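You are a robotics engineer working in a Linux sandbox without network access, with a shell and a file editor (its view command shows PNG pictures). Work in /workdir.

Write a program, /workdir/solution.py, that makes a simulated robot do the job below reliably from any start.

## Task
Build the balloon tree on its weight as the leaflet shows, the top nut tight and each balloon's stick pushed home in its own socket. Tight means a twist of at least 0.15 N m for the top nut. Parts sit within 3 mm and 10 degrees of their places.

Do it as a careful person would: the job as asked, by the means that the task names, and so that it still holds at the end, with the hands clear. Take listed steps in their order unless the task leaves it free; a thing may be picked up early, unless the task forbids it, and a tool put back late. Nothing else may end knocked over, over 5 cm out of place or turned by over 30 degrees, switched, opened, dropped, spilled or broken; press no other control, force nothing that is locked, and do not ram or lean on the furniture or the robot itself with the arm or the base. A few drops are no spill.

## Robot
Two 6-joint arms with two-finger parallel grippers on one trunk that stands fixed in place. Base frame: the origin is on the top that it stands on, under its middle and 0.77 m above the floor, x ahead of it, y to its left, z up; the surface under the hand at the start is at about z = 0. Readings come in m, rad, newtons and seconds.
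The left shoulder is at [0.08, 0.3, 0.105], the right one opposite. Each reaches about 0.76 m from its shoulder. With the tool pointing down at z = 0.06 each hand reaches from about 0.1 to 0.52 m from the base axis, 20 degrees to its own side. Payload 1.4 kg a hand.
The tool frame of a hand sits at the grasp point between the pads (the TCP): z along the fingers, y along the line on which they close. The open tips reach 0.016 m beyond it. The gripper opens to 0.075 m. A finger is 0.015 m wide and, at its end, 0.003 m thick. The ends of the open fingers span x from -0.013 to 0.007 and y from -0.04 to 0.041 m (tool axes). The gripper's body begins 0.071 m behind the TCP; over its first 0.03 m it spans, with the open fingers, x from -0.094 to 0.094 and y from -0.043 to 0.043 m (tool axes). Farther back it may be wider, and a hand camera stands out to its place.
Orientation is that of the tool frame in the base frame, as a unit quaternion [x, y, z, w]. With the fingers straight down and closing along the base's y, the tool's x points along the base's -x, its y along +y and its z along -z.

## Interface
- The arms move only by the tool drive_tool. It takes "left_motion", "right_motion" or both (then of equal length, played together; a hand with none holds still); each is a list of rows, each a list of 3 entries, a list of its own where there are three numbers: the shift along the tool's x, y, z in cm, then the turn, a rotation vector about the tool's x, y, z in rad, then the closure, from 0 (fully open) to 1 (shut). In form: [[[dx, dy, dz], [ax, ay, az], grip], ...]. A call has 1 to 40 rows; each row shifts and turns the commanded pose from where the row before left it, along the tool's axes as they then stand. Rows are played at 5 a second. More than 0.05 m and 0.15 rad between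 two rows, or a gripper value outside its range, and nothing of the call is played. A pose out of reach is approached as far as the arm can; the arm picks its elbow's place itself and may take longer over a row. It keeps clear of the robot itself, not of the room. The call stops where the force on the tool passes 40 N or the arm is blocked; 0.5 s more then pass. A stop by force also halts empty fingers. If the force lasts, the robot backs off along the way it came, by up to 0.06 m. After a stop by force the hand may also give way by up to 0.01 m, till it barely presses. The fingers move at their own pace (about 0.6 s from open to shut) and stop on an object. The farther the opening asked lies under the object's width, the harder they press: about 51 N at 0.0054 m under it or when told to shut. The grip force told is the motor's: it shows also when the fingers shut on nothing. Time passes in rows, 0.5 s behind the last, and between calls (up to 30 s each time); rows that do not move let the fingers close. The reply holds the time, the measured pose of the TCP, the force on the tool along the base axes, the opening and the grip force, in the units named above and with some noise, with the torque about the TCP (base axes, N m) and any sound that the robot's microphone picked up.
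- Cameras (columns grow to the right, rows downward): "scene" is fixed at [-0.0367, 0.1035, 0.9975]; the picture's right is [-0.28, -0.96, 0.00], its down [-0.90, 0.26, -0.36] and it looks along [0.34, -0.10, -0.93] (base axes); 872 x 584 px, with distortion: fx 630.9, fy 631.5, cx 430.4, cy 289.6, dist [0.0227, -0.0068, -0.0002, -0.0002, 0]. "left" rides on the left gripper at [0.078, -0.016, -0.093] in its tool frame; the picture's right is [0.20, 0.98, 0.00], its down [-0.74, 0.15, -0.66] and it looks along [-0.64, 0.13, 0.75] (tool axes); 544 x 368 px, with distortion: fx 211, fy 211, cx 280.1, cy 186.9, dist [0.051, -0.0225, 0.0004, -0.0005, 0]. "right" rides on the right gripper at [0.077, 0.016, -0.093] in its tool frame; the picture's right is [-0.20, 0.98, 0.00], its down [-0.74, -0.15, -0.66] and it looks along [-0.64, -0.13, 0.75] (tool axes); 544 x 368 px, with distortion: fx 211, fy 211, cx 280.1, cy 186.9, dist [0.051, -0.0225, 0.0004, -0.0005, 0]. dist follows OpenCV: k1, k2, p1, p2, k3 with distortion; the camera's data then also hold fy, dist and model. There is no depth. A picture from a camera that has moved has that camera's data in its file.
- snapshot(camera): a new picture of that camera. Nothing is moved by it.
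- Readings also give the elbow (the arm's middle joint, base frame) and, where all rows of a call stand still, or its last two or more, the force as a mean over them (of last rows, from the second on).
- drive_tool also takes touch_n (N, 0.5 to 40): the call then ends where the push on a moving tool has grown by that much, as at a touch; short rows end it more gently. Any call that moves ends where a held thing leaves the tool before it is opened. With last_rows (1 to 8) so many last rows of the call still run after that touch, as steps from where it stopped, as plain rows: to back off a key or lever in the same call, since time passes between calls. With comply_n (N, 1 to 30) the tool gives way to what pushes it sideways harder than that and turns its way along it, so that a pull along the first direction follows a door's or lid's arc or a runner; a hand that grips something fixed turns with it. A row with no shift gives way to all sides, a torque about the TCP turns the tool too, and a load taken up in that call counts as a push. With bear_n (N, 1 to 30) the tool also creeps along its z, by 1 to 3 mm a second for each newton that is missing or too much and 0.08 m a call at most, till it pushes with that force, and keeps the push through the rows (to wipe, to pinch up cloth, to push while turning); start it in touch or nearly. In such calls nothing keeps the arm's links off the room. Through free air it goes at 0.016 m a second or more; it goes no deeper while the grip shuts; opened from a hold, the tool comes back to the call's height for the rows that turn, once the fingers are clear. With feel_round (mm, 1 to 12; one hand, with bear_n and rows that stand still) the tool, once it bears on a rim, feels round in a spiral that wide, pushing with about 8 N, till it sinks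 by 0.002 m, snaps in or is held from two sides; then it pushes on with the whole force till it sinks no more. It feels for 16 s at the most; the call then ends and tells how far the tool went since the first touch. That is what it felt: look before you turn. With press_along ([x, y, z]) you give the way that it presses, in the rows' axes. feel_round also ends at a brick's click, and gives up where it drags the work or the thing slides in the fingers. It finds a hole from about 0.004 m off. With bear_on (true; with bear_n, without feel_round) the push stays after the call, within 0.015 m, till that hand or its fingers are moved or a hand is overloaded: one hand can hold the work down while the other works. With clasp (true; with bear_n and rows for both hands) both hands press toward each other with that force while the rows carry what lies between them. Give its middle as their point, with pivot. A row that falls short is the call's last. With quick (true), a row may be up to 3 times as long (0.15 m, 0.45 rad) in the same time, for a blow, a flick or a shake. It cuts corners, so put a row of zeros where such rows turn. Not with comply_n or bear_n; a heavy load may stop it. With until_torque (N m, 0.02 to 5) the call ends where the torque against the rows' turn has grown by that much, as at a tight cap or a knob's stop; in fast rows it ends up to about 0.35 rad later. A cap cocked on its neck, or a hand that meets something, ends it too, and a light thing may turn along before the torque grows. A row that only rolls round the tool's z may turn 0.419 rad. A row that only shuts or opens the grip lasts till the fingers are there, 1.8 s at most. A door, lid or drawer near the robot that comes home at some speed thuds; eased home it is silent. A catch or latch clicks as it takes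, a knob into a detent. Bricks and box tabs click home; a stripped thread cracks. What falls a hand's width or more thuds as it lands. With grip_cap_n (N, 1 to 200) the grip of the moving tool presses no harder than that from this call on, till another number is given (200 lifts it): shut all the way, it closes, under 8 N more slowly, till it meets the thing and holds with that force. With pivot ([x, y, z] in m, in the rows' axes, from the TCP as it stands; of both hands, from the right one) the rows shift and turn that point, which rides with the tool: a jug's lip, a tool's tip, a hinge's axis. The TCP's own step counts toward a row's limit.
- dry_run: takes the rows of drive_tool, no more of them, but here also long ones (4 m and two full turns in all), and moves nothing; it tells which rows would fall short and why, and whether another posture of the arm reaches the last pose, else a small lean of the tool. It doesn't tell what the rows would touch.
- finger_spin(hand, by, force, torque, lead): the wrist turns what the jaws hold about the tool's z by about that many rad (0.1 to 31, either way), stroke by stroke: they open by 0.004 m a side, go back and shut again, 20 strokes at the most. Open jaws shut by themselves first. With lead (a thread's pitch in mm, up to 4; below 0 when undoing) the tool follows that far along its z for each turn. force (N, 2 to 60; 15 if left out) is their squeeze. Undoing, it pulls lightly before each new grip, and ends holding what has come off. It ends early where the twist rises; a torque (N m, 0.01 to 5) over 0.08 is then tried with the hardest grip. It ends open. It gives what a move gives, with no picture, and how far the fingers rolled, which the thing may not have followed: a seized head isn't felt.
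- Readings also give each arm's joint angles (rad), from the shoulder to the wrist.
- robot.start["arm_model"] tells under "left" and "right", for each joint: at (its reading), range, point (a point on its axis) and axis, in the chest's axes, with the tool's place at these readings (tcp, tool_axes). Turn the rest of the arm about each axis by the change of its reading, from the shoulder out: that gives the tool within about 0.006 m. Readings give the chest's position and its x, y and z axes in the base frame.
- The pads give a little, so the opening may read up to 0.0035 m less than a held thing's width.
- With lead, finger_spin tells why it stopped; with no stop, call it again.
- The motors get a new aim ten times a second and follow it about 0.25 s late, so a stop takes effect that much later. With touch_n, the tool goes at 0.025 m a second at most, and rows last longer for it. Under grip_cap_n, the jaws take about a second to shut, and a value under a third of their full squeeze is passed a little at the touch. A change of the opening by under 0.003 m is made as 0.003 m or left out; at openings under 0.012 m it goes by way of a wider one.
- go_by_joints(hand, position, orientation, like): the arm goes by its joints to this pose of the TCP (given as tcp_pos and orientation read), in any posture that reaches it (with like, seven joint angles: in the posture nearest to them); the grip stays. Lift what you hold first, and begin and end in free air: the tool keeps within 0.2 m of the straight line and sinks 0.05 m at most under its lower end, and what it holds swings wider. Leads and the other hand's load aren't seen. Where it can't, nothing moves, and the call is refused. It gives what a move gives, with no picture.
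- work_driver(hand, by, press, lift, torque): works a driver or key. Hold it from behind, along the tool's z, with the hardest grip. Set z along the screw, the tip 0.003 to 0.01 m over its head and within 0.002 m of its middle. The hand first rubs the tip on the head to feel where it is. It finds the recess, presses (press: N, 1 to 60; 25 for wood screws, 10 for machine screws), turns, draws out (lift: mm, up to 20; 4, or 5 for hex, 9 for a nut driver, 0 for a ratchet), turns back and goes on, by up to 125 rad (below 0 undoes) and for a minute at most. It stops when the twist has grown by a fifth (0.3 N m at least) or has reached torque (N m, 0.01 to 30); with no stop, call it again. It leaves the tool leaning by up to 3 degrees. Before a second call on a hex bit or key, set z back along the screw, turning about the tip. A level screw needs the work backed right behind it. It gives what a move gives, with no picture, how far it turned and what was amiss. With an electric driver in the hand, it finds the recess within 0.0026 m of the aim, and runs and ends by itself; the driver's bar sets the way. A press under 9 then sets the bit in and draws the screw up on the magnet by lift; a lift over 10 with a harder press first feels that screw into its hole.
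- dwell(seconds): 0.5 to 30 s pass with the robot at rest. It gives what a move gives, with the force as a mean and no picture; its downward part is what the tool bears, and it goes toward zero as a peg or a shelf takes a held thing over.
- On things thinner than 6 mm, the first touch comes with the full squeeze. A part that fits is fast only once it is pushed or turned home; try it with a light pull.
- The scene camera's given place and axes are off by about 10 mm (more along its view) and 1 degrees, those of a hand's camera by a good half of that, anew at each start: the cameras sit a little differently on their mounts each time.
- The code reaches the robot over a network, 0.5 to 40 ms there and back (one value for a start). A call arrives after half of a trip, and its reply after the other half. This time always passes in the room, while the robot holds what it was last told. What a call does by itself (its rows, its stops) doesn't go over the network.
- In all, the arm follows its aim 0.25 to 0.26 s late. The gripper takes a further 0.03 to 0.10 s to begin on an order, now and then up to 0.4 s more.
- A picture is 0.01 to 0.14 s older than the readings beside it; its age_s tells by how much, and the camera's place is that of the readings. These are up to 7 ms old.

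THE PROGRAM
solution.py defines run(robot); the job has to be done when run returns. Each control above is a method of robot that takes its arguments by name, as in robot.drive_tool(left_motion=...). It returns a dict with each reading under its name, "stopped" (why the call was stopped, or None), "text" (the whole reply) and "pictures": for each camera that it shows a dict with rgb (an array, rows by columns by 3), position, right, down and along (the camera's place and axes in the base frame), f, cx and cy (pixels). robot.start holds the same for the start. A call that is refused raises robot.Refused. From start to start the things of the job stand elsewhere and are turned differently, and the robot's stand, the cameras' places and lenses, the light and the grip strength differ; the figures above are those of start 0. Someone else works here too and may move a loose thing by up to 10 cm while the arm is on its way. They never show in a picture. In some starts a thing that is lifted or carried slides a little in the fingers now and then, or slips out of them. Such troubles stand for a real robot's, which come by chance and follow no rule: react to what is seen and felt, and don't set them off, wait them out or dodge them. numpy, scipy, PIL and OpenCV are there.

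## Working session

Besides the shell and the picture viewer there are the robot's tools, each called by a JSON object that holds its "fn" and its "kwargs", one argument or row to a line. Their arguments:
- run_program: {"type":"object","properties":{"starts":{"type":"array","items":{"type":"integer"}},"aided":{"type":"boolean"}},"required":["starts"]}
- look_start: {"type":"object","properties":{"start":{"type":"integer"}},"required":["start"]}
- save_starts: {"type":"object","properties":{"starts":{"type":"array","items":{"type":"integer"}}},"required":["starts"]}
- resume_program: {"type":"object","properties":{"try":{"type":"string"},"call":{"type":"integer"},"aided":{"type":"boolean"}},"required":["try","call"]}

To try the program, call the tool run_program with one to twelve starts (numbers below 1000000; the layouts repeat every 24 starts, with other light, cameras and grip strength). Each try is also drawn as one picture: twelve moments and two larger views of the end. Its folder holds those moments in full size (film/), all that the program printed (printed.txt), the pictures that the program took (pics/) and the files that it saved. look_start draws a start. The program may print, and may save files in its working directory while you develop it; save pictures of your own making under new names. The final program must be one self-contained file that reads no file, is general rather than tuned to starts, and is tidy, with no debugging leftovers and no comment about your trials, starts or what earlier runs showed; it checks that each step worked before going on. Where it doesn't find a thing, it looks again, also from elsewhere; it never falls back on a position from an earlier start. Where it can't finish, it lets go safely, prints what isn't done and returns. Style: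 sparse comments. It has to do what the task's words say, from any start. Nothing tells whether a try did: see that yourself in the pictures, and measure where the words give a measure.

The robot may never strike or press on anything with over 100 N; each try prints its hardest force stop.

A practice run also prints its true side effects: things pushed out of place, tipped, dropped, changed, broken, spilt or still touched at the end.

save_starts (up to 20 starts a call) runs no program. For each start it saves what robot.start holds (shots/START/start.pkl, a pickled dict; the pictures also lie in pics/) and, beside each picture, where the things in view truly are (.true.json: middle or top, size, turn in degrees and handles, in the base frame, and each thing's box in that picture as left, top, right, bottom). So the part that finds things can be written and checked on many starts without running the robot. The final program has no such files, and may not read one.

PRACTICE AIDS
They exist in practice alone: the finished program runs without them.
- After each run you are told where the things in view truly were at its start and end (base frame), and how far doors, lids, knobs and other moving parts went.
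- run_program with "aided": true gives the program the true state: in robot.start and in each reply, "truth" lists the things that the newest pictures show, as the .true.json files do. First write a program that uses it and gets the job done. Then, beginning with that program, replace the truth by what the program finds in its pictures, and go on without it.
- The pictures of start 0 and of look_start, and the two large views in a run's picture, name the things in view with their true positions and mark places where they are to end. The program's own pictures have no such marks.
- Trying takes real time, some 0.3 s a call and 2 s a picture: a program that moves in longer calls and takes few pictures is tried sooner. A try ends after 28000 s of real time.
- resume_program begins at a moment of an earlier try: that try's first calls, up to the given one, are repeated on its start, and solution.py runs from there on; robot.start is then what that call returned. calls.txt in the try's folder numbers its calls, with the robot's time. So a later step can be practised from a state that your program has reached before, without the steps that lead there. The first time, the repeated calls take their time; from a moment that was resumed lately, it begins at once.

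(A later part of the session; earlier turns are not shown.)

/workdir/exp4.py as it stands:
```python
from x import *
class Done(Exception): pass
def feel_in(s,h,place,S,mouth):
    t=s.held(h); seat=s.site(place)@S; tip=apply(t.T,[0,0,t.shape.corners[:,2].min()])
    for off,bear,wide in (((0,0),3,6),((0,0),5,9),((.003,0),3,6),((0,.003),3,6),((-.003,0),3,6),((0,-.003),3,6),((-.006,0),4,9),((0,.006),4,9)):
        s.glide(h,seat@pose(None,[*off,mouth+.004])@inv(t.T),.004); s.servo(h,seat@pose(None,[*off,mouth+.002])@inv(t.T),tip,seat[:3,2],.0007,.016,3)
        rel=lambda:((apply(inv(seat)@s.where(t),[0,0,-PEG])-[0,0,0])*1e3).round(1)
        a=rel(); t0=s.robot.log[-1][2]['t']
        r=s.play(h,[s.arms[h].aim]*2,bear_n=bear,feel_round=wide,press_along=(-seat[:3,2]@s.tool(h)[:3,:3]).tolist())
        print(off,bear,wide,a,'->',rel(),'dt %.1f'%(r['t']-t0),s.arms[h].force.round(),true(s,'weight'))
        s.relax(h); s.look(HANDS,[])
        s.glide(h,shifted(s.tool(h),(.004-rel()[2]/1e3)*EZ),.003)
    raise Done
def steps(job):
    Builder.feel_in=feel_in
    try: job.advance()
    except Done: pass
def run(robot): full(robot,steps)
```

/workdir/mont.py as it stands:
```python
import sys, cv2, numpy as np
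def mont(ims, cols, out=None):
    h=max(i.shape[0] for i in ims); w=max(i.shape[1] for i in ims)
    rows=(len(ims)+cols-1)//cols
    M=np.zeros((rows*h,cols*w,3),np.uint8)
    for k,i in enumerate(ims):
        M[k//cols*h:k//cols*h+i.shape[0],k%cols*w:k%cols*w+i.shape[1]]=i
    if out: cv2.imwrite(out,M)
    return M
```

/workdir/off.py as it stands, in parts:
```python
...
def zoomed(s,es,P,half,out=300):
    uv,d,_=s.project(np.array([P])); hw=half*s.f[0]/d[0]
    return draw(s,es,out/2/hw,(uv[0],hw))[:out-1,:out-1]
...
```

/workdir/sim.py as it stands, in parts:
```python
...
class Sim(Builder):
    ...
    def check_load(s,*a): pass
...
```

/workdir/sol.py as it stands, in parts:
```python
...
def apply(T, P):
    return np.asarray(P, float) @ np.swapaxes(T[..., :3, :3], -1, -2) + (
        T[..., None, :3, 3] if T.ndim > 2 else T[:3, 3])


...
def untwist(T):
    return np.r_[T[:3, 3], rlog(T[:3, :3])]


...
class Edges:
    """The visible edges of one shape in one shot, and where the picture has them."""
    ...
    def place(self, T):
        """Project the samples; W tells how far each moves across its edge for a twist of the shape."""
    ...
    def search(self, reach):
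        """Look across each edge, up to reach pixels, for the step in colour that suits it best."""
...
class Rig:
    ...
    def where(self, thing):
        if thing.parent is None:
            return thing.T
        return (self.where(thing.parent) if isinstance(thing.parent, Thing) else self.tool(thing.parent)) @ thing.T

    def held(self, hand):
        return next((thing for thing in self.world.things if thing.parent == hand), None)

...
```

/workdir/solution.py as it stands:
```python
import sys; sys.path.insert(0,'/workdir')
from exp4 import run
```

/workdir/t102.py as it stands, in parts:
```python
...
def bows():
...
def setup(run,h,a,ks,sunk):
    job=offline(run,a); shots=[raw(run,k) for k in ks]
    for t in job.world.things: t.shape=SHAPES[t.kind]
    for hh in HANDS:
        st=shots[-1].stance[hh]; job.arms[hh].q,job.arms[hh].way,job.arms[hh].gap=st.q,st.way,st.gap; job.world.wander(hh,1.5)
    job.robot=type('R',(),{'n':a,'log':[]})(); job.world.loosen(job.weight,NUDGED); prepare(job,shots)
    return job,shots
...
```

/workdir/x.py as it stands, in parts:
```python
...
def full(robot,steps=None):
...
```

```bash
cd /workdir && cat src/k_job.py
```

```text
# ---------------------------------------------------------------- handling things

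TIP = np.array([0.001, 0, 0.016])
GRIPPED = np.array([0.0015, 0.0005, 0.0015, 0.03, 0.07, 0.04])
SLIDE = np.array([0.001, 0.0003, 0.001, 0.015, 0.04, 0.02])
NUDGED = np.diag(np.square([0.001, 0.001, 0, 0, 0, 0.012]))


def in_hand_doubt(T, sigma):
    """Covariance of a held thing's pose, from spreads along the tool's axes about the TCP."""
    A = adjoint(inv(T))
    return A @ np.diag(np.square(sigma)) @ A.T


def midway_poses(hand, n=7000):
    """Poses that the tool can take up between the arms."""
    spots = RNG.uniform([0.2, -0.32, 0.08], [0.48, 0.32, 0.34], (n, 3))
    tools = pose(attitudes_of_tool(hand, spots.mean(0), n), spots)
    q, within = ik(hand, tools)
    return tools[within & (posture_margin(q) > 0.15)]


MIDWAY = {hand: midway_poses(hand) for hand in HANDS}


class Handler(Watcher):
    """Takes things, carries them and lets them go."""

    def take_options(self, hand, thing, leeway, extra=()):
        """Rated grasps, each with the pose to take the thing at. A balloon may be taken askew: the closing fingers turn it."""
        room, at, found = self.room(hand, (OTHER[hand], thing), laden=False), self.where(thing), {}
        room.bodies += extra
        for skew in (0, 0.2, -0.2, 0.4, -0.4)[:5 if thing.kind in BALLOONS else 1]:
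            candidates = grasps(thing.kind) if skew or not leeway else [grasp.widened(-4 * leeway) for grasp in grasps(thing.kind)]
            options = rated(room, at @ symmetries(thing.kind), candidates, partial(taking, graze=2 * leeway), leeway, skew)
            for grasp, (ease, T) in options.items():
                if ease - abs(skew) > found.get(grasp, [-9])[0] and (not skew or grasp.turned(inv(at) @ T).opens_round(thing.shape)):
                    found[grasp] = ease - abs(skew), T
        return found

    def reach(self, hand, T):
        self.travel(hand, self.room(hand).solve(T)[0])

    def grip(self, hand, thing, grasp, S, cameras, squeeze=200):
        """From in front of the thing: look, go in and shut the fingers. S is the symmetry under which the grasp is meant."""
        for back in np.arange(0, grasp.approach - 0.01, APPROACH / 2)[::-1]:
            if thing in self.look(cameras, [thing]):
                raise Setback('the %s is not where it was' % thing.kind)
            self.glide(hand, backed(self.where(thing) @ S @ grasp.G, back))
        miss = self.servo(hand, self.where(thing) @ S @ grasp.G, within=0.0012, lever=0.035, tries=2)
        meant = max(symmetries(thing.kind), key=lambda X: np.sum(X * S))
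        skew = norm(rlog(meant[:3, :3].T @ S[:3, :3]))
        if miss > 0.007 or not -0.0045 < self.set_gap(hand, 0, grip_cap_n=squeeze) - grasp.width < 0.004 + 0.015 * skew:
            thing.sure = False
            self.set_gap(hand, grasp.opening, grip_cap_n=200)
            self.retreat(hand, grasp.approach - APPROACH / 2)
            raise Setback('the fingers did not shut on the %s' % thing.kind)
        T = inv(self.tool(hand)) @ self.where(thing)
        spot = T @ meant @ grasp.spot
        axis = spot[:3, 2] * [1, 0, 1]
        side = np.sign(spot[1, 1]) * EY if thing.shape.fold and grasp.name in ('body', 'rod', 'faces') else spot[:3, 1]
        T = pose(frame(axis, np.cross(side, axis)), spot[:3, 3] * [1, 0, 1]) @ inv(spot) @ T
        if thing.kind == 'sleeve' and T[2, 2] > 0:
            T = T @ pose(rx(PI))
        self.world.reset(thing, hand, T, in_hand_doubt(T, GRIPPED) + np.diag([0, 0, 0, 0, 0, (0.6 * skew) ** 2]))

    def take(self, hand, thing, grasp, T, squeeze=200):
        S = inv(self.where(thing)) @ T
        self.shunned[hand].append(T @ grasp.G)
        self.make_room(hand, [tool for tool, _, _ in taking(T, grasp.G, grasp)])
        self.set_free_gap(hand, grasp.opening)
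        self.reach(hand, backed(T @ grasp.G, grasp.approach))
        self.grip(hand, thing, grasp, S, [hand], squeeze)
        self.shunned[hand].pop()

    def fetch(self, hand, thing, grasp, T):
        """Pick a part up. A peg is drawn from its hole with a light grip: cocked, it would take the board along."""
        foot = apply(T, [0, 0, thing.shape.corners[:, 2].min()])
        slab = next((slab for slab in (self.block, self.board) if floor_height(foot, [(slab.shape, slab.T)]) > 0), None)
        stuck_in = slab and foot[2] < slab.shape.corners[:, 2].max() - 0.008 and T[2, 2] > 0.95
        self.take(hand, thing, grasp, T, 6 if stuck_in else 200)
        start = self.tool(hand)
        risen = self.draw_out(hand, apply(inv(start), foot), slab.shape.corners[:, 2].max() - foot[2]) if stuck_in else True
        try:
            if risen:
                self.glide(hand, shifted(start, LIFT * EZ), 0.005)
                self.set_gap(hand, 0, grip_cap_n=200)
                if slab:
                    self.world.loosen(slab, 4 * NUDGED)
                self.check_load(hand, [hand])
        finally:
            weighed_down = self.arms[hand].gap > 0.002 and (self.tool(hand) - start)[2, 3] < LIFT - 0.01
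            if not risen or stuck_in and weighed_down and (slab.seen < 20 or slab.agreement < 0.3):
                self.glide(hand, start, 0.004)
                self.release(hand, grasp.opening)
                self.retreat(hand, grasp.approach)
                self.world.loosen(slab, 9 * NUDGED)
                self.shunned[hand].append(start)
                thing.sure = slab.sure = False
                raise Setback('the %s is jammed in the %s' % (thing.kind, slab.kind))

    def draw_out(self, hand, foot, depth):
        """Raise the tool in short steps that keep a point of it upright over a hole; true if it gets above the hole's depth."""
        start, risen, strain = self.tool(hand), 0, 0.007
        for _ in range(12):
            self.servo(hand, shifted(start, (risen + 0.005) * EZ), foot, EZ, 0, 0.04, 1, 1, strain)
            before, risen = risen, (apply(self.tool(hand), foot) - apply(start, foot))[2]
            if risen > depth - 0.005:
                return True
            strain = min(strain + 0.004 * (risen < before + 0.001), 0.025)
        return False

    def check_load(self, hand, cameras, shots=()):
        """See how the thing lies in the fingers now: as before, slid a little, or in a quite different way."""
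        thing = self.held(hand)
        if self.arms[hand].gap > 0.002:
            shots, before, fits = [*shots, *map(self.snap, cameras)], self.world.memo(), []
            for toll, scale, T in self.slips(hand, shots):
                self.world.recall(before)
                if T is None:
                    self.world.loosen(thing, in_hand_doubt(thing.T, scale * SLIDE))
                else:
                    self.world.reset(thing, hand, T, in_hand_doubt(T, scale * GRIPPED))
                lost = self.study(shots, [thing])
                worth = thing.agreement + overlap(thing.kind, self.where(thing), shots) - toll - 9 * (thing in lost)
                fits.append((worth, lost, self.world.memo(), thing.agreement))
                if thing.seen < 25 or thing.agreement > 0.35 and len(shots) < 2:
                    break
            _, lost, memo, thing.agreement = max(fits, key=lambda fit: fit[0])
            self.world.recall(memo)
            if thing not in self.heed(lost):
                return
        thing.sure = False
        raise Setback('the %s is not in the fingers as it was' % thing.kind)

    def slips(self, hand, shots):
        """Yields ways in which the held thing may lie: (toll, spread, new pose in the tool's frame or None)."""
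        thing, tool, n = self.held(hand), self.tool(hand), 25
        kind, T, others = thing.kind, thing.T, self.bodies((*HANDS, thing))
        toll = 0.04 if kind in BALLOONS else 0.1
        yield 0, 1, None
        yield toll, 5, None
        if len(shots) > 1:
            slid = tool @ pose(ry(np.linspace(-0.55, 0.55, n)), RNG.normal(size=(n, 3)) * [0.003, 0, 0.003]) @ T
            best = max((settle(kind, guess, shots, others, LOOSE / 2) for guess in slid), key=lambda fit: fit[1])[0]
            yield toll, 1, inv(tool) @ best
            for worth, best, _ in [] if kind in BALLOONS else fit_at(kind, apply(tool @ T, heart_of(kind)), shots, others)[:1]:
                if worth > 0.75:
                    yield 0.17, 1, inv(tool) @ best

    def release(self, hand, gap, parent=None):
        self.play(hand, [self.arms[hand].q])
        self.world.attach(self.held(hand), parent, self.stances())
        self.set_gap(hand, gap)

    def retreat(self, hand, distance=APPROACH):
        room, T = self.room(hand), self.tool(hand)
        ends = [backed(T, distance * share) for share in (1, 0.66, 0.4)]
        self.glide(hand, next((end for end in ends if room.solve(end)[1] > 0.02), ends[-1]))

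    def holding(self, hand):
        """The grasp that the hand truly has."""
        thing = self.held(hand)
        return Grasp('held', np.eye(4), round(self.arms[hand].gap + 0.001, 4), 0, inv(thing.T)).led_in(thing.shape)

    def matches(self, thing, giver, firsts, seconds):
        """Yields pairs of rated grasps, the first by the giver, that fit on the thing together, with poses in which both arms reach."""
        turns, room = symmetries(thing.kind), self.room(OTHER[giver])
        pairs = [(a, b, S) for a in firsts for b in seconds for S in turns[::max(len(turns) // 8, 1)]]
        worth = np.array([firsts[a] + seconds[b] for a, b, _ in pairs])
        some = np.argsort(-worth - 1.5 * RNG.random(len(pairs)))[:1000]
        pairs = [(a, b.turned(S)) for a, b, S in (pairs[k] for k in some)]
        apart = hand_room(giver, pairs)
        for k in np.argsort(-worth[some] - 30 * np.minimum(apart, 0.012) - 0.2 * RNG.random(len(some))):
            if apart[k] > 0.004:
                T = MIDWAY[giver] @ inv(pairs[k][0].G)
                T = T[room.solve(T @ pairs[k][1].G)[1] > 0.15]
                if len(T):
                    yield *pairs[k], T

    def meeting(self, thing, giver, first, second, T):
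        """The best of these poses of the thing for passing it from the giver's grasp to the other hand's, or None."""
        holds = {giver: first, OTHER[giver]: second}
        rooms = {hand: self.room(hand, (*HANDS, thing), g.opening, False) for hand, g in holds.items()}
        T, B = T[:250], shape_beads(thing.shape)
        ease = np.min([ease_of(rooms[hand], [(backed(T @ g.G, back), g.opening, 0.015) for back in (0, g.approach)])
                       for hand, g in holds.items()], 0)
        ease[clearance_of(apply(T, B[:, :3]), B[:, 3], rooms[giver].bodies) < 0.025] = -1
        order = np.flatnonzero(ease > 0)
        for k in order[np.argsort(apply(T[order], heart_of(thing.kind)[None])[:, 0, 2] - ease[order])][:12]:
            at, off = ({hand: rooms[hand].solve(backed(T[k] @ g.G, far * g.approach))[0] for hand, g in holds.items()} for far in (0, 1))
            if min(rooms[hand].apart(mine[hand], rooms[OTHER[hand]], theirs[OTHER[hand]])
                   for hand in HANDS for mine, theirs in ((at, at), (at, off), (off, at))) > 0.03:
                return T[k]
        return None

    def hand_over(self, giver, grasp, T):
        thing, taker, hold = self.held(giver), OTHER[giver], self.holding(giver)
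        self.make_room(giver, [T @ hold.G])
        self.reach(giver, T @ hold.G)
        self.check_load(giver, [giver])
        self.set_free_gap(taker, grasp.opening)
        self.reach(taker, backed(self.where(thing) @ grasp.G, grasp.approach))
        self.check_load(giver, HANDS)
        self.grip(taker, thing, grasp, np.eye(4), HANDS)
        self.set_gap(giver, hold.opening)
        self.retreat(giver, hold.approach)
        self.check_load(taker, HANDS)

    def set_down(self, hand, keep_off=()):
        """Lay what the hand holds on a free part of the table, as low as it goes."""
        thing, n = self.held(hand), 3000
        room = self.room(hand, (OTHER[hand],))
        spots = RNG.uniform([0.12, 0, 0], [0.48, 0.52, 0], (n, 3)) * [1, 1 if hand == 'left' else -1, 1]
        tools = pose(attitudes_of_tool(hand, [0.35, 0.3 if hand == 'left' else -0.3, 0], n), spots)
        B = np.vstack([room.beads, tool_beads(hand, self.holding(hand).opening)])
        tools[:, 2, 3] = 0.002 - (apply(tools, B[:, :3])[..., 2] - B[:, 3]).min(1)
        tools = tools[np.all([room.solve(T)[1] > 0.1 for T in (tools, shifted(tools, LIFT * EZ), backed(tools, APPROACH))], 0)]
        heights = apply(tools @ thing.T, heart_of(thing.kind)[None])[:, 0, 2]
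        for T in tools[np.argsort(heights)]:
            P = apply(T @ thing.T, shape_beads(thing.shape)[:, :3])
            if (clearance_of(P, 0, room.bodies + list(keep_off), False) > 0.035
                    and room.clearance(room.solve(shifted(T, 0.02 * EZ))[0])[0] > 0.02):
                self.make_room(hand, [T])
                self.reach(hand, shifted(T, LIFT * EZ))
                self.glide(hand, T, 0.004)
                self.release(hand, self.holding(hand).opening)
                self.retreat(hand)
                thing.sure = False
                return
        raise Setback('there is no room to lay the %s down' % thing.kind)

    def brace_poses(self, hand, point, keep_off):
        """Poses, in the weight's frame, in which the shut fingertips stand on its deck; best first."""
        n, W = 12000, self.weight.T
        R = attitudes_of_tool(hand, W[:3, 3], n)
        R = R[R[:, 2, 2] < -0.5]
        spots = apply(W, np.c_[RNG.uniform(-1, 1, (len(R), 2)) * [0.056, 0.061], np.full(len(R), DECK)])
        tools = pose(R, spots - R @ TIP)[norm(spots - W[:3, 3]) > 0.055]
        room = self.room(hand, (OTHER[hand],), gap=0)
        room.bodies += keep_off
        ease = ease_of(room, [(shifted(tools, 0.012 * EZ), 0, 0.006), (shifted(backed(tools, 0.03), 0.012 * EZ), 0, 0.01)])
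        x, y, z = apply(inv(tools @ self.world.mount[hand]), point[None])[:, 0].T
        worth = ease + 0.1 * ((np.abs(x) < z) & (y > -0.75 * z) & (y < 0.2 * z)) - 0.4 * tools[:, 2, 2]
        order = np.flatnonzero(ease > 0)
        return inv(W) @ tools[order[np.argsort(-worth[order])]]

    def brace(self, hand, G, force):
        """Hold the weight down with the fingertips."""
        self.set_free_gap(hand, 0.003)
        self.reach(hand, shifted(backed(self.weight.T @ G, 0.03), 0.012 * EZ))
        self.look([hand])
        self.glide(hand, shifted(self.weight.T @ G, 0.012 * EZ))
        self.glide(hand, self.weight.T @ G, 0.003)
        self.lean(hand, -force * EZ)

    def lean(self, hand, force):
        """Build up a force at the tool, from where it stands."""
        arm = self.arms[hand]
        effort = force @ jacobian(hand, self.posture(hand))[:3]
        goal = arm.q + effort * (1 / STIFFNESS + np.r_[0, FLEX])
        return self.play(hand, np.linspace(arm.aim, goal, 2 + int(np.abs(goal - arm.aim).max() / 0.03))[1:])
```

```bash
cd /workdir && cat t96.py | head -60; grep -h -A14 "^put .* <bow>" runs/042_start60/log.txt | cut -c1-230 | head -70
```

```text
"""in-hand benchmark: python t96.py mode runs..."""
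import sys,re
from x import *
import x
PICS[0]=False; LOG[0]=open('/dev/null','w')
def cases(run,what='put'):
    L=open('runs/%s/log.txt'%run).read()
    pat=r'\nput (\w+) <([^>]*)> #(\d+).*\n(?:.*\n)*?\s*look #(\d+) ([lr+]*):' if what=='put' else r'\nhand_over (\w+) (\S+) .*#(\d+).*\n(?:.*\n)*?\s*look #(\d+) (l\+r):'
    for m in re.finditer(pat,L):
        h,a,b=m.group(1),int(m.group(3)),int(m.group(4)); job=offline(run,a)
        ks=sorted([f.split('raw_')[1][:-4] for f in glob.glob('runs/%s/raw_*.pkl'%run) if a<int(f.split('raw_')[1][:-5])<=b],key=lambda k:int(k[:-1]))[-len(m.group(5).split('+')):]
        shots=[raw(run,k) for k in ks]
        if not job.held(h): continue
        for t in job.world.things: t.shape=SHAPES[t.kind]
        for hh in HANDS:
            st=shots[-1].stance[hh]; job.arms[hh].q,job.arms[hh].way,job.arms[hh].gap=st.q,st.way,st.gap; job.world.wander(hh,1.5)
        job.robot=type('R',(),{'n':b,'log':[]})()
        yield job,h,shots,a
def prepare(job,shots):
    for s in shots: job.world.aim(s); s.blank([],afresh=True)
def err(t,A,B):
    tip=[0,0,t.shape.corners[:,2].min()]; return norm(apply(A,tip)-apply(B,tip))*1e3,np.degrees(angle(A[:3,2],B[:3,2]))
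if __name__=='__main__':
    rng=np.random.default_rng(1)
    for run in sys.argv[2:]:
        for job,h,shots,a in cases(run,sys.argv[1]):
            t=job.held(h); T0=t.T; memo=job.world.memo(); row=[]; t0=time.process_time()
            prepare(job,shots); job.world.loosen(t,in_hand_doubt(t.T,2*SLIDE)); job.study(shots,[t]); ref,ag=t.T,t.agreement
            for ang in (0,.22,-.45):
                job.world.recall(memo); t.T=pose(ry(ang*rng.choice([-1,1])),rng.normal(size=3)*[.003,0,.003]*(ang!=0))@T0; prepare(job,shots)
                try: job.check_load(h,[],shots); row.append('%4.1f/%2.0f/%.2f'%(*err(t,t.T,ref),t.agreement))
                except Setback: row.append('   LOST     ')
            print(run[4:],a,t.kind[:4],desc(job.holding(h))[5:9],len(shots),'%.2f'%ag,' | '.join(row),'cpu%.0f'%(time.process_time()-t0),flush=True)
put right <bow> #179 t318
  look #185 l+l+r: bow 234/0.41 weight 736/0.55
  look #185 l+l+r: bow 231/0.44 weight 738/0.56
  look #185 l+l+r: bow 225/0.44 weight 736/0.56
  look #185 l+l+r: bow 196/0.37 weight 738/0.56
  load bow moved [-1.1  0.   0.3 -0.6  4.1  1. ] gap37.7 F[-1 -1  1]
    look #191 l+r: bow 151/0.33 weight 480/0.57
  line_up right <bow> [0 0 0] (left right) -> rel[-0.2 -0.1 15.7  0.4  0.4 -0.5] gap37.7 F[-1 -2 -2] #191 t340 
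    feel_in False -0.3,0.0,3.2 0.8,0.7,0.6 -0.4,0.2,0.1 -0.2,-0.2,-1.3 -0.0,-0.7,-2.2 -0.0,-0.4,-2.4 -0.1,-0.4,-2.4 0.0,1.1,-1.1 0.6,1.5,-1.9 0.1,1.2,-2.5 -0.5,0.1,-1.0 -1.3,0.2,-1.9 -0.7,0.4,-2.0 0.8,-0.1,-0.0 1.7,-0.6,-0.2 -1.4,
  slide_home right <bow> [0 0 0] (left right) -> False rel[-1.5  2.2 10.6  0.9  0.5  1.7] gap37.7 F[-2 -2  3] #213 t357 
  look #221 l+l+l+r: bow 318/0.46 weight 1076/0.50
  look #221 l+l+l+r: bow 327/0.45 weight 1073/0.50
  look #221 l+l+l+r: bow 303/0.45 weight 1073/0.51
  look #221 l+l+l+r: bow 293/0.46 weight 1075/0.51
  load bow moved [-0.7 -0.2  0.   0.6 -3.2  0. ] gap37.5 F[ 0 -1 -4]
--
put right <bow> #333 t486
  look #340 l+l+r: bow 217/0.44 weight 709/0.60
  look #340 l+l+r: bow 217/0.42 weight 707/0.60
  look #340 l+l+r: bow 211/0.46 weight 710/0.60
  look #340 l+l+r: bow 235/0.30 weight 711/0.60
  load bow moved [-1.2 -0.7 -1.3  1.6  0.5 -0.2] gap37.5 F[2 1 3]
    look #348 l+r: bow 153/0.41 weight 508/0.56
  line_up right <bow> [0 0 0] (left right) -> rel[ 0.4  0.3 17.3  0.1  1.3  2.5] gap37.5 F[ 0  1 -1] #348 t513 
    feel_in False 0.1,0.3,4.8 -2.5,0.3,0.6 -0.9,0.1,0.4 0.1,-0.3,-0.6 -0.3,-1.3,-0.9 0.2,-0.5,0.0 0.7,0.9,-1.1 -0.1,-1.7,-1.0 0.4,-0.5,0.5 0.5,0.8,-1.1 -0.3,-1.7,-1.0 0.0,-0.7,-0.0 0.2,0.0,-0.9 0.4,-0.4,-1.1 0.0,-1.0,-1.1 0.3,-0.2
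  slide_home right <bow> [0 0 0] (left right) -> False rel[ 0.7  0.9 11.6 -0.2  0.9  0.3] gap37.5 F[-1 -4  5] #370 t530 
  look #378 l+l+l+r: bow 278/0.38 weight 1057/0.55
  look #378 l+l+l+r: bow 301/0.36 weight 1058/0.55
  look #378 l+l+l+r: bow 295/0.40 weight 1058/0.55
  look #378 l+l+l+r: bow 246/0.34 weight 1057/0.55
  load bow moved [-0.  -0.6  0.7  0.1 -1.3 -0.3] gap37.5 F[-1  0 -3]
--
put right <bow> #487 t661
  look #494 l+l+r: bow 258/0.40 weight 738/0.57
  look #494 l+l+r: bow 260/0.39 weight 738/0.57
  look #494 l+l+r: bow 243/0.41 weight 739/0.57
  look #494 l+l+r: bow 234/0.35 weight 738/0.57
  load bow moved [-1.9  0.4  0.3  1.4  3.6 -0.1] gap37.5 F[0 1 2]
    look #499 l+r: bow 142/0.33 weight 507/0.58
  line_up right <bow> [0 0 0] (left right) -> rel[ 0.1  0.4 15.6 -0.2 -0.5 -1.1] gap37.5 F[6 0 1] #499 t694 
    feel_in False 0.3,0.4,3.1 -0.5,-1.4,0.5 0.7,0.1,-0.4 0.3,0.1,-1.4 -0.1,-0.3,-1.8 -0.7,-0.3,-2.3 -0.4,-0.3,-1.1 0.4,-0.4,-2.2 0.0,-0.9,-2.2 -0.1,-0.2,-0.9 0.8,0.7,-1.9 -1.3,-1.0,-1.9 -0.0,-0.2,-0.5 1.3,0.8,-1.8 -1.7,-0.9,-2.2 -
  slide_home right <bow> [0 0 0] (left right) -> False rel[-0.4  1.4 10.8 -1.7 -1.  -0.8] gap37.5 F[-2 -2  4] #521 t710 
  look #529 l+l+l+r: bow 358/0.40 weight 903/0.57
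  look #529 l+l+l+r: bow 382/0.36 weight 904/0.57
  look #529 l+l+l+r: bow 360/0.46 weight 904/0.57
  look #529 l+l+l+r: bow 347/0.33 weight 903/0.57
  load bow moved [ 0.8  0.1 -0.1  1.  -0.9  1.7] gap37.5 F[ 1  0 -3]
--
put right <bow> #626 t829
  look #633 l+l+r: bow 215/0.45 weight 857/0.55
  look #633 l+l+r: bow 250/0.43 weight 857/0.55
  look #633 l+l+r: bow 237/0.45 weight 857/0.55
  look #633 l+l+r: bow 242/0.36 weight 857/0.55
  load bow moved [ 0.1 -0.3  1.1 -0.5  0.5 -0.4] gap37.0 F[-2  0  2]
    look #636 l+r: bow 131/0.51 weight 611/0.56
  line_up right <bow> [0 0 0] (left right) -> rel[ 0.1  0.  14.8 -0.5 -0.6 -0.1] gap37.0 F[-2  0  2] #636 t859 
    feel_in True 0.2,-0.1,2.3 0.6,0.5,-0.8 -0.1,0.0,-3.3 -0.2,-0.0,-6.3 gap37.0 F[-2  0  2] #639 t862
    sink right <bow> [0 0 0] 0 1 -> True rel[-0.7 -0.7  1.1  0.   0.4  0. ] gap37.0 F[6 0 2] #640 t863 
    look #644 l+r: bow 121/0.43 weight 578/0.53
    look #644 l+r: bow 100/0.40 weight 578/0.53
    look #644 l+r: bow 111/0.45 weight 581/0.53
    look #644 l+r: bow 92/0.45 weight 581/0.53
    load bow moved [-0.1 -0.1 -0.1 -0.1  1.5  0.3] gap37.0 F[ 1 -1  2]
```

```bash
cd /workdir && export OMP_NUM_THREADS=1 OPENBLAS_NUM_THREADS=1 && printf "import sys; sys.path.insert(0,'/workdir')\nfrom exp3 import run\n" > solution.py && sed -i "s/r'sink 0 1 -> True .\*#(\\\\d+)'/r'sink \\\\w+ <bow> \\\\[0 0 0\\\\] 0 1 -> True .*#(\\\\d+)'/" t102.py && grep -n "re.search" t102.py && rm bows.pkl && (time python t102.py 0 1) && (python t102.py 0 19 > o1.txt & python t102.py 19 40 > o2.txt; wait; cat o1.txt o2.txt)
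```

```text
14:            rest=L[m.end():]; rest=rest[:rest.index('== ck')]; s=re.search(r'sink \w+ <bow> \[0 0 0\] 0 1 -> True .*#(\d+)',rest)
040_start0 174 held/a0/z0 0.44 [ 1.   0.2 -0. ]
rms 1.01 [1.]
040_start0 174 held/a0/z0 0.44 [ 1.   0.2 -0. ]
040_start10 84 held/a1/z0 0.47 [-0.3 -0.1 -0.2]
040_start13 198 held/a-16/z0 0.39 [0.9 1.  0.7]
040_start14 203 held/a-33/z0 0.40 [ 0.  -0.5 -0. ]
040_start17 168 held/a-33/z0 0.40 [ 0.2 -0.1  0.1]
040_start20 175 held/a13/z0 0.47 [0.  0.3 0. ]
040_start21 136 held/a-23/z0 0.39 [-0.  0. -0.]
040_start22 176 held/a16/z0 0.45 [ 0.3 -0.4  0.3]
040_start23 130 held/a167/z0 0.47 None
040_start23 226 held/a145/z0 0.27 [-3.  -7.1 -2.2]
040_start6 150 held/a0/z0 0.45 [-0.5  0.5 -0.4]
041_start17 164 held/a-1/z0 0.45 None
041_start17 213 held/a-4/z0 0.48 [0.6 0.1 0. ]
041_start23 154 held/a4/z0 0.46 [-2.2  2.4 -2. ]
041_start25 153 held/a34/z0 0.47 [-0.2 -0.8 -0.1]
041_start26 152 held/a-30/z0 0.36 [0.9 0.3 0.8]
041_start27 149 held/a0/z0 0.46 [-0.4  0.   0. ]
041_start28 151 held/a-8/z0 0.46 [ 0.9 -0.2  0.4]
041_start29 153 held/a-12/z0 0.42 [-0.  -0.2 -0. ]
rms 2.27 [0.  0.2 0.3 0.3 0.4 0.4 0.5 0.6 0.6 0.8 0.8 1.  1.  1.2 1.5 3.8 8. ]
041_start31 169 held/a25/z0 0.52 [ 0.7 -0.   0.6]
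041_start32 129 held/a-2/z0 0.46 [-1.2  0.4  0.1]
041_start33 202 held/a34/z0 0.44 [-0.5 -0.4 -0.3]
042_start48 179 held/a0/z0 0.46 [ 0.2 -0.8  0. ]
042_start49 158 held/a0/z0 0.43 [0.1 1.3 0.1]
042_start50 198 held/a-15/z0 0.46 [0.2 0.3 0.1]
042_start54 149 held/a-14/z0 0.41 [ 0.  -0.6  0. ]
042_start58 86 held/a-1/z0 0.38 [-0.2 -0.6 -0.1]
042_start59 191 held/a-17/z0 0.37 [-0.  -0.2 -0. ]
042_start60 179 held/a-4/z0 0.40 None
042_start60 333 held/a-2/z0 0.45 None
042_start60 487 held/a-25/z0 0.40 [-0.3  3.7  0.2]
042_start60 626 held/a-33/z0 0.45 [ 0.7 -0.3  0.5]
042_start61 175 held/a0/z0 0.41 [-0.5 -0.1  0. ]
042_start62 172 held/a-14/z0 0.41 [-0.3  0.1 -0.2]
042_start63 166 held/a-12/z0 0.40 [-0.9  0.3 -0.2]
042_start64 229 held/a-10/z0 0.43 [-0.3  0.3 -0.2]
042_start65 201 held/a16/z0 0.50 [-0.   0.3 -0. ]
rms 1.18 [0.2 0.3 0.4 0.4 0.4 0.5 0.6 0.7 0.7 0.9 0.9 1.  1.  1.2 1.3 3.7]
real	0m2.312s
user	0m2.261s
sys	0m0.036s
```

```bash
cd /workdir && cat src/b0_paint.py src/b1_shape.py; grep -n "def settle" -A28 src/f_find.py; grep -n "def overlap" -A22 src/f_find.py;  grep -n "def agreement" -A6 src/f_find.py
```

```text
# ---------------------------------------------------------------- colours

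PAINTS = ['wood', 'grey', 'navy', 'white', 'gold', 'red', 'rose', 'pink', 'purple', 'teal', 'plain', 'any']
BOARD_TINT = np.array([0.98, 1, 1.07])


def paint_table():
    """For each paint, how well each of 32 x 32 x 32 colours suits it."""
    c = (np.indices((32, 32, 32)).reshape(3, -1).T + 0.5) / 32
    h, s, v = cv2.cvtColor(c[None].astype(np.float32), cv2.COLOR_RGB2HSV)[0].T

    def band(x, lo, hi=9, soft=0.1):
        return np.clip((x - lo) / soft + 0.5, 0, 1) * np.clip((hi - x) / soft + 0.5, 0, 1)

    def hue(lo, hi):
        return band(wrap(h - (lo + hi) / 2, 360), (lo - hi) / 2, (hi - lo) / 2, 7)

    gold = hue(14, 66) * band(s, 0.74 - 0.035 * np.clip(h - 39, 0, 12)) * band(v, 0.05)
    warm = hue(10, 70) * band(s, 0.07, 0.36, 0.08)
    return np.stack([
        hue(16, 48) * band(s, 0.24) * band(v, 0.25) * (1 - gold),
        band(s * v, -1, 0.1, 0.04) * band(s, -1, 0.45, 0.3) * band(v, -1, 0.56) * (1 - 0.6 * warm * band(v, 0.27)),
        hue(208, 258) * band(s, 0.28) * band(v, -1, 0.62) + 0.4 * band(v, -1, 0.1, 0.05),
        band(s, -1, 0.25) * band(v, 0.53) + 0.7 * warm * band(v, 0.24, 0.53),
        gold,
        hue(350, 370) * band(s, 0.8 - 0.4 * v, 9, 0.15),
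        hue(322, 358) * band(s, 0.13, 0.66),
        hue(324, 370) * band(s, 0.15) * band(v, 0.25),
        hue(256, 324) * band(s, 0.25) + 0.6 * hue(324, 340) * band(s, 0.6),
        hue(140, 202) * band(s, 0.3),
        band(s, -1, 0.36) * band(v, 0.06),
        np.full_like(h, 0.5)]).clip(0, 1).astype(np.float32)


PAINT_TABLE = paint_table()
PAINT = dict(zip(PAINTS, PAINT_TABLE))
GROUND = np.minimum(PAINT['wood'] + PAINT['grey'] + PAINT['navy'], 1)


def colour_code(rgb):
    c = np.clip(rgb * 32, 0, 31).astype(np.int16)
    return c[..., 0] * 1024 + c[..., 1] * 32 + c[..., 2]


# ---------------------------------------------------------------- solid models

FAR, CELL = 0.075, 0.003


def circle(radius, z, n=24):
    a = (np.arange(n) + 0.5) * 2 * PI / n
    return np.c_[radius * np.cos(a), radius * np.sin(a), np.full(n, z)]


def drum(r0, z0, r1, z1, n=24):
    return np.vstack([circle(r0, z0, n), circle(r1, z1, n)])


def brick(x, y, z):
    return np.array([[a, b, c] for a in x for b in y for c in z], float)


def square(half, z):
    return circle(half * np.sqrt(2), z, 4)


def spread_out(points, n):
    chosen, far = [], norm(points - points.mean(0))
    for _ in range(min(n, len(points))):
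        chosen.append(points[far.argmax()])
        far = np.minimum(far if len(chosen) > 1 else 9, norm(points - chosen[-1]))
    return chosen


def entry(planes, eye, D):
    """How far along each ray, in lengths of it, a convex solid begins."""
    rate = D @ planes[:, :3].T
    s = -(planes[:, :3] @ eye + planes[:, 3]) / np.where(np.abs(rate) < 1e-12, 1e-12, rate)
    enter, leave = np.maximum(np.where(rate < 0, s, 0).max(1), 0), np.where(rate >= 0, s, np.inf).min(1)
    return np.where(enter < leave, enter, np.inf)


class Shape:
    """A union of convex solids, with sample points on every edge that a picture can show."""

    def __init__(self, step):
        self.step, self.solids, self.paints, self.rows, self.probes = step, [], [], [], []

    def edge(self, a, b, n1, n2, sharp, paint, slop):
        length = norm(b - a)
        n = max(1, int(round(length / self.step)))
        for s in (np.arange(n) + 0.5) / n:
            self.rows.append(np.r_[a + s * (b - a), (b - a) / length, n1, n2,
                                   sharp, PAINTS.index(paint), slop, length / n])

    def probe(self, points, normal, paint):
        """Points at which a picture should show the paint."""
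        self.probes += [np.r_[p, normal, PAINTS.index(paint)] for p in points]
        return self

    def solid(self, points, paint=None, slop=1e-4, creases=True, at=np.eye(4), probes=12):
        points = apply(at, points)
        hull = ConvexHull(points)
        planes = hull.equations[np.unique(hull.equations.round(5), axis=0, return_index=True)[1]]
        corners = points[hull.vertices]
        middle = (corners.min(0) + corners.max(0)) / 2
        self.solids.append((planes, middle, norm(corners - middle).max(), corners))
        self.paints.append(PAINTS.index(paint or 'any'))
        for p in spread_out(corners, probes if paint else 0):
            inward = unit(corners.mean(0) - p)
            self.probe([p + inward * (0.002 + 2 * slop)], -inward, paint)
        for i, others in enumerate(hull.neighbors if paint else []):
            for k, j in enumerate(others):
                n1, n2 = hull.equations[i, :3], hull.equations[j, :3]
                if j > i and n1 @ n2 < 0.99999:
                    a, b = points[np.delete(hull.simplices[i], k)]
                    self.edge(a, b, n1, n2, creases and n1 @ n2 < 0.6, paint, slop)
        return self

    def outline(self, points, normal, paint, closed=True, slop=1e-4, at=np.eye(4)):
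        """A hole's rim or a printed line; the paint lies to the right, seen against the normal."""
        points, normal = apply(at, points), at[:3, :3] @ normal
        ends = np.roll(points, -1, 0) if closed else points[1:]
        for a, b in zip(points, ends):
            self.edge(a, b, normal, normal, 2, paint, slop)
        return self

    def done(self, fold=1):
        """fold: how many times the shape repeats round its z axis (0 if it is round)."""
        self.fold, self.probes, self.field = fold, np.array(self.probes), None
        rows = np.array(self.rows).reshape(-1, 16)
        touched = sum((rows[:, :3] @ s[0][:, :3].T + s[0][:, 3]).max(1) < 1e-5 for s in self.solids)
        rows = rows[touched < 2]
        self.P, self.T, self.N1, self.N2 = (rows[:, k:k + 3] for k in (0, 3, 6, 9))
        self.sharp, self.paint = rows[:, 12].astype(int), rows[:, 13].astype(int)
        self.slop, self.length = rows[:, 14], rows[:, 15]
        self.corners = np.vstack([s[3] for s in self.solids])
        self.middle = (self.corners.min(0) + self.corners.max(0)) / 2
        self.radius = norm(self.corners - self.middle).max()
        self.low, self.high = self.corners.min(0) - FAR, self.corners.max(0) + FAR
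        return self

    def contour(self, eye):
        """Edge samples that face the eye, and for each the side on which its paint lies."""
        to_eye = unit(eye - self.P)
        f1, f2 = np.sum(self.N1 * to_eye, 1), np.sum(self.N2 * to_eye, 1)
        rim = (f1 > 0) != (f2 > 0)
        crease = (self.sharp > 0) & (np.minimum(f1, f2) > 0.12)
        i = np.flatnonzero(rim | crease)
        outward = np.where(self.sharp[i, None] == 2, np.cross(self.N1[i], self.T[i]),
                           self.N1[i] + self.N2[i])
        return i, outward, rim[i] | (self.sharp[i] == 2)

    def hides(self, eye, P, grow=-2e-4):
        """Whether the lines from the eye to the points pass through the shape."""
        hit = np.zeros(len(P), bool)
        D = P - eye
        DD = np.sum(D * D, 1)

        def passing(middle, radius):
            s = np.clip(D @ (middle - eye) / DD, 0, 1)
            return norm(eye + s[:, None] * D - middle) < radius + max(grow, 0)

        if not passing(self.middle, self.radius).any():
            return hit
        for planes, middle, radius, _ in self.solids:
            i = np.flatnonzero(passing(middle, radius) & ~hit)
            if len(i):
                hit[i] = entry(planes - [0, 0, 0, grow], eye, D[i]) < 1
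        return hit

    def paint_along(self, eye, D):
        """The paint that each ray from the eye meets first, or -1."""
        entries = np.array([entry(planes, eye, D) for planes, *_ in self.solids])
        return np.where(entries.min(0) < np.inf, np.take(self.paints, entries.argmin(0)), -1)

    def depth(self, P):
        return np.min([(P @ planes[:, :3].T + planes[:, 3]).max(-1) for planes, *_ in self.solids], 0)

    def distance(self, P):
        """Distance of points from the shape: hardly ever too large, and cut off at FAR."""
        d = np.full(len(P), FAR)
        near = np.flatnonzero(((P > self.low) & (P < self.high)).all(1))
        if sum(len(s[0]) for s in self.solids) < 45:
            d[near] = self.depth(P[near])
        elif len(near):
            if self.field is None:
                axes = [np.arange(a, b + CELL, CELL) for a, b in zip(self.low, self.high)]
                self.field = np.array([self.depth(sheet) for sheet in np.stack(np.meshgrid(*axes, indexing='ij'), -1)])
            d[near] = ndimage.map_coordinates(self.field, (P[near] - self.low).T / CELL, order=1, mode='nearest')
        return np.minimum(d, FAR)
118:def settle(kind, T, shots, others, sigma):
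119-    """Fit one pose to the edges; gives the pose and how well the edges agree."""
120-    shape, prior = SHAPES[kind], doubt(kind, T, sigma)
121-    x, rounds = np.zeros(6), 7
122-    for turn in range(rounds):
123-        if turn % 3 == 0:
124-            edges = [e for e in (Edges(shot, shape, T, shot.bodies + others) for shot in shots) if e.count > 5]
125-        H, b, A = np.zeros((6, 6)), np.zeros(6), adjoint(T)
126-        for e in edges:
127-            e.place(T)
128-            e.search(1.8 + 0.0045 * e.scale * max(0, 1 - turn / 5) ** 2)
129-            H6, b6 = e.equations(4e-4)
130-            H, b = H + A.T @ H6 @ A, b + A.T @ b6
131-        dx = np.linalg.solve(np.eye(6) + prior @ H, prior) @ (b + H @ x) - x
132-        x, T = x + dx, T @ twist(dx)
133-    return T, agreement(edges)
134-
135-
136-def agreement(edges):
137-    return sum(e.agreement() * e.count for e in edges) / (sum(e.count for e in edges) + 20)
138-
139-
140-def clearest(shots, point, n):
141-    """The shots that show a place best, from different sides."""
142-    near = point + 0.012 * np.vstack([np.zeros(3), np.eye(3), -np.eye(3)])
143-    worth = {s: np.mean(s.look_up(near) >= 0) * s.f[0] / max(norm(s.C[:3, 3] - point), 0.1) for s in shots}
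144-    chosen = []
145-    while len(chosen) < n and worth and max(worth.values()) > 0:
146-        chosen.append(max(worth, key=worth.get))
49:def overlap(kind, T, shots):
50-    """How well the thing's picture at this pose matches the colours, less the share of its own colour that lies round it."""
51-    shape, cell = SHAPES[kind], 0.003 if kind in BALLOONS else 0.0015
52-    steps = np.arange(-shape.radius - 5 * cell, shape.radius + 5 * cell, cell)
53-    middle, total, count = apply(T, shape.middle), 0, 0.2
54-    for shot in shots:
55-        eye = shot.C[:3, 3]
56-        P = middle + brick(steps, steps, [0]) @ frame(unit(middle - eye), shot.C[:3, 0]).T
57-        paint = shape.paint_along(apply(inv(T), eye), (P - eye) @ T[:3, :3]).reshape(len(steps), -1)
58-        codes = shot.look_up(P).reshape(paint.shape)
59-        away = ndimage.distance_transform_cdt(paint < 0, 'taxicab')
60-        inner = (away == 0 if kind in BALLOONS else ndimage.binary_erosion(away == 0)) & (codes >= 0)
61-        ring = (away > 1) & (away < 5) & (codes >= 0)
62-        if inner.sum() > 7:
63-            weights = np.bincount(paint[inner])[paint[inner]] ** -0.3
64-            match = np.average(PAINT_TABLE[paint[inner], codes[inner]], weights=weights)
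65-            share = np.mean(codes[away == 0] >= 0)
66-            total += share * (match - PAINT[BODY_PAINT[kind]][codes[ring]].sum() / (ring.sum() + 1))
67-            count += share
68-    return total / count
69-
70-
71-def differ(kind, A, B, shift=0.008, turn=0.35):
136:def agreement(edges):
137-    return sum(e.agreement() * e.count for e in edges) / (sum(e.count for e in edges) + 20)
138-
139-
140-def clearest(shots, point, n):
141-    """The shots that show a place best, from different sides."""
142-    near = point + 0.012 * np.vstack([np.zeros(3), np.eye(3), -np.eye(3)])
```

```bash
cd /workdir && export OMP_NUM_THREADS=1 OPENBLAS_NUM_THREADS=1 && cat > t103.py <<'E'
from t102 import *
ims=[]
for case in bows():
    run,h,a,ks,sunk=case
    if (run,a) not in [('042_start60',179),('042_start60',333),('042_start60',487),('041_start23',154)]: continue
    job,shots=setup(*case); t=job.held(h); T0=job.where(t)
    job.check_load(h,[],shots); T=job.where(t)
    print(run,a,(untwist(t.T@inv(setup(*case)[0].held(h).T))*U).round(1), t.T[:3,3].round(4), t.T[:3,2].round(2))
    for s in shots[:3]:
        job.world.aim(s); ed=Edges(s,t.shape,T,s.bodies); es=[]
        if ed.count>2: ed.place(T); ed.search(np.full(ed.count,1.5)); es=[ed]
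        s.n=run[9:]+' '+s.n
        ims.append(zoomed(s,[],apply(T,[0,0,.003]),0.03,260)); ims.append(zoomed(s,es,apply(T,[0,0,.003]),0.03,260))
mont(ims,6,'v/a.png')
E
python t103.py
```

```text
041_start23 154 [-1.4 -0.4  3.1 -0.6 -6.8 -2. ] [-0.0092  0.0002  0.0167] [ 0.67 -0.04 -0.74]
042_start60 179 [-1.2  0.   0.3 -0.6  4.   1.5] [-0.001   0.0005  0.0184] [-0.1  -0.02 -0.99]
042_start60 333 [-1.2 -0.6 -1.3  1.5  0.5 -0.1] [-0.007  -0.0012  0.014 ] [ 0.59  0.03 -0.81]
042_start60 487 [-1.8  0.4  0.3  1.3  3.6 -0.1] [-0.0071 -0.      0.0151] [ 0.54  0.02 -0.84]
```

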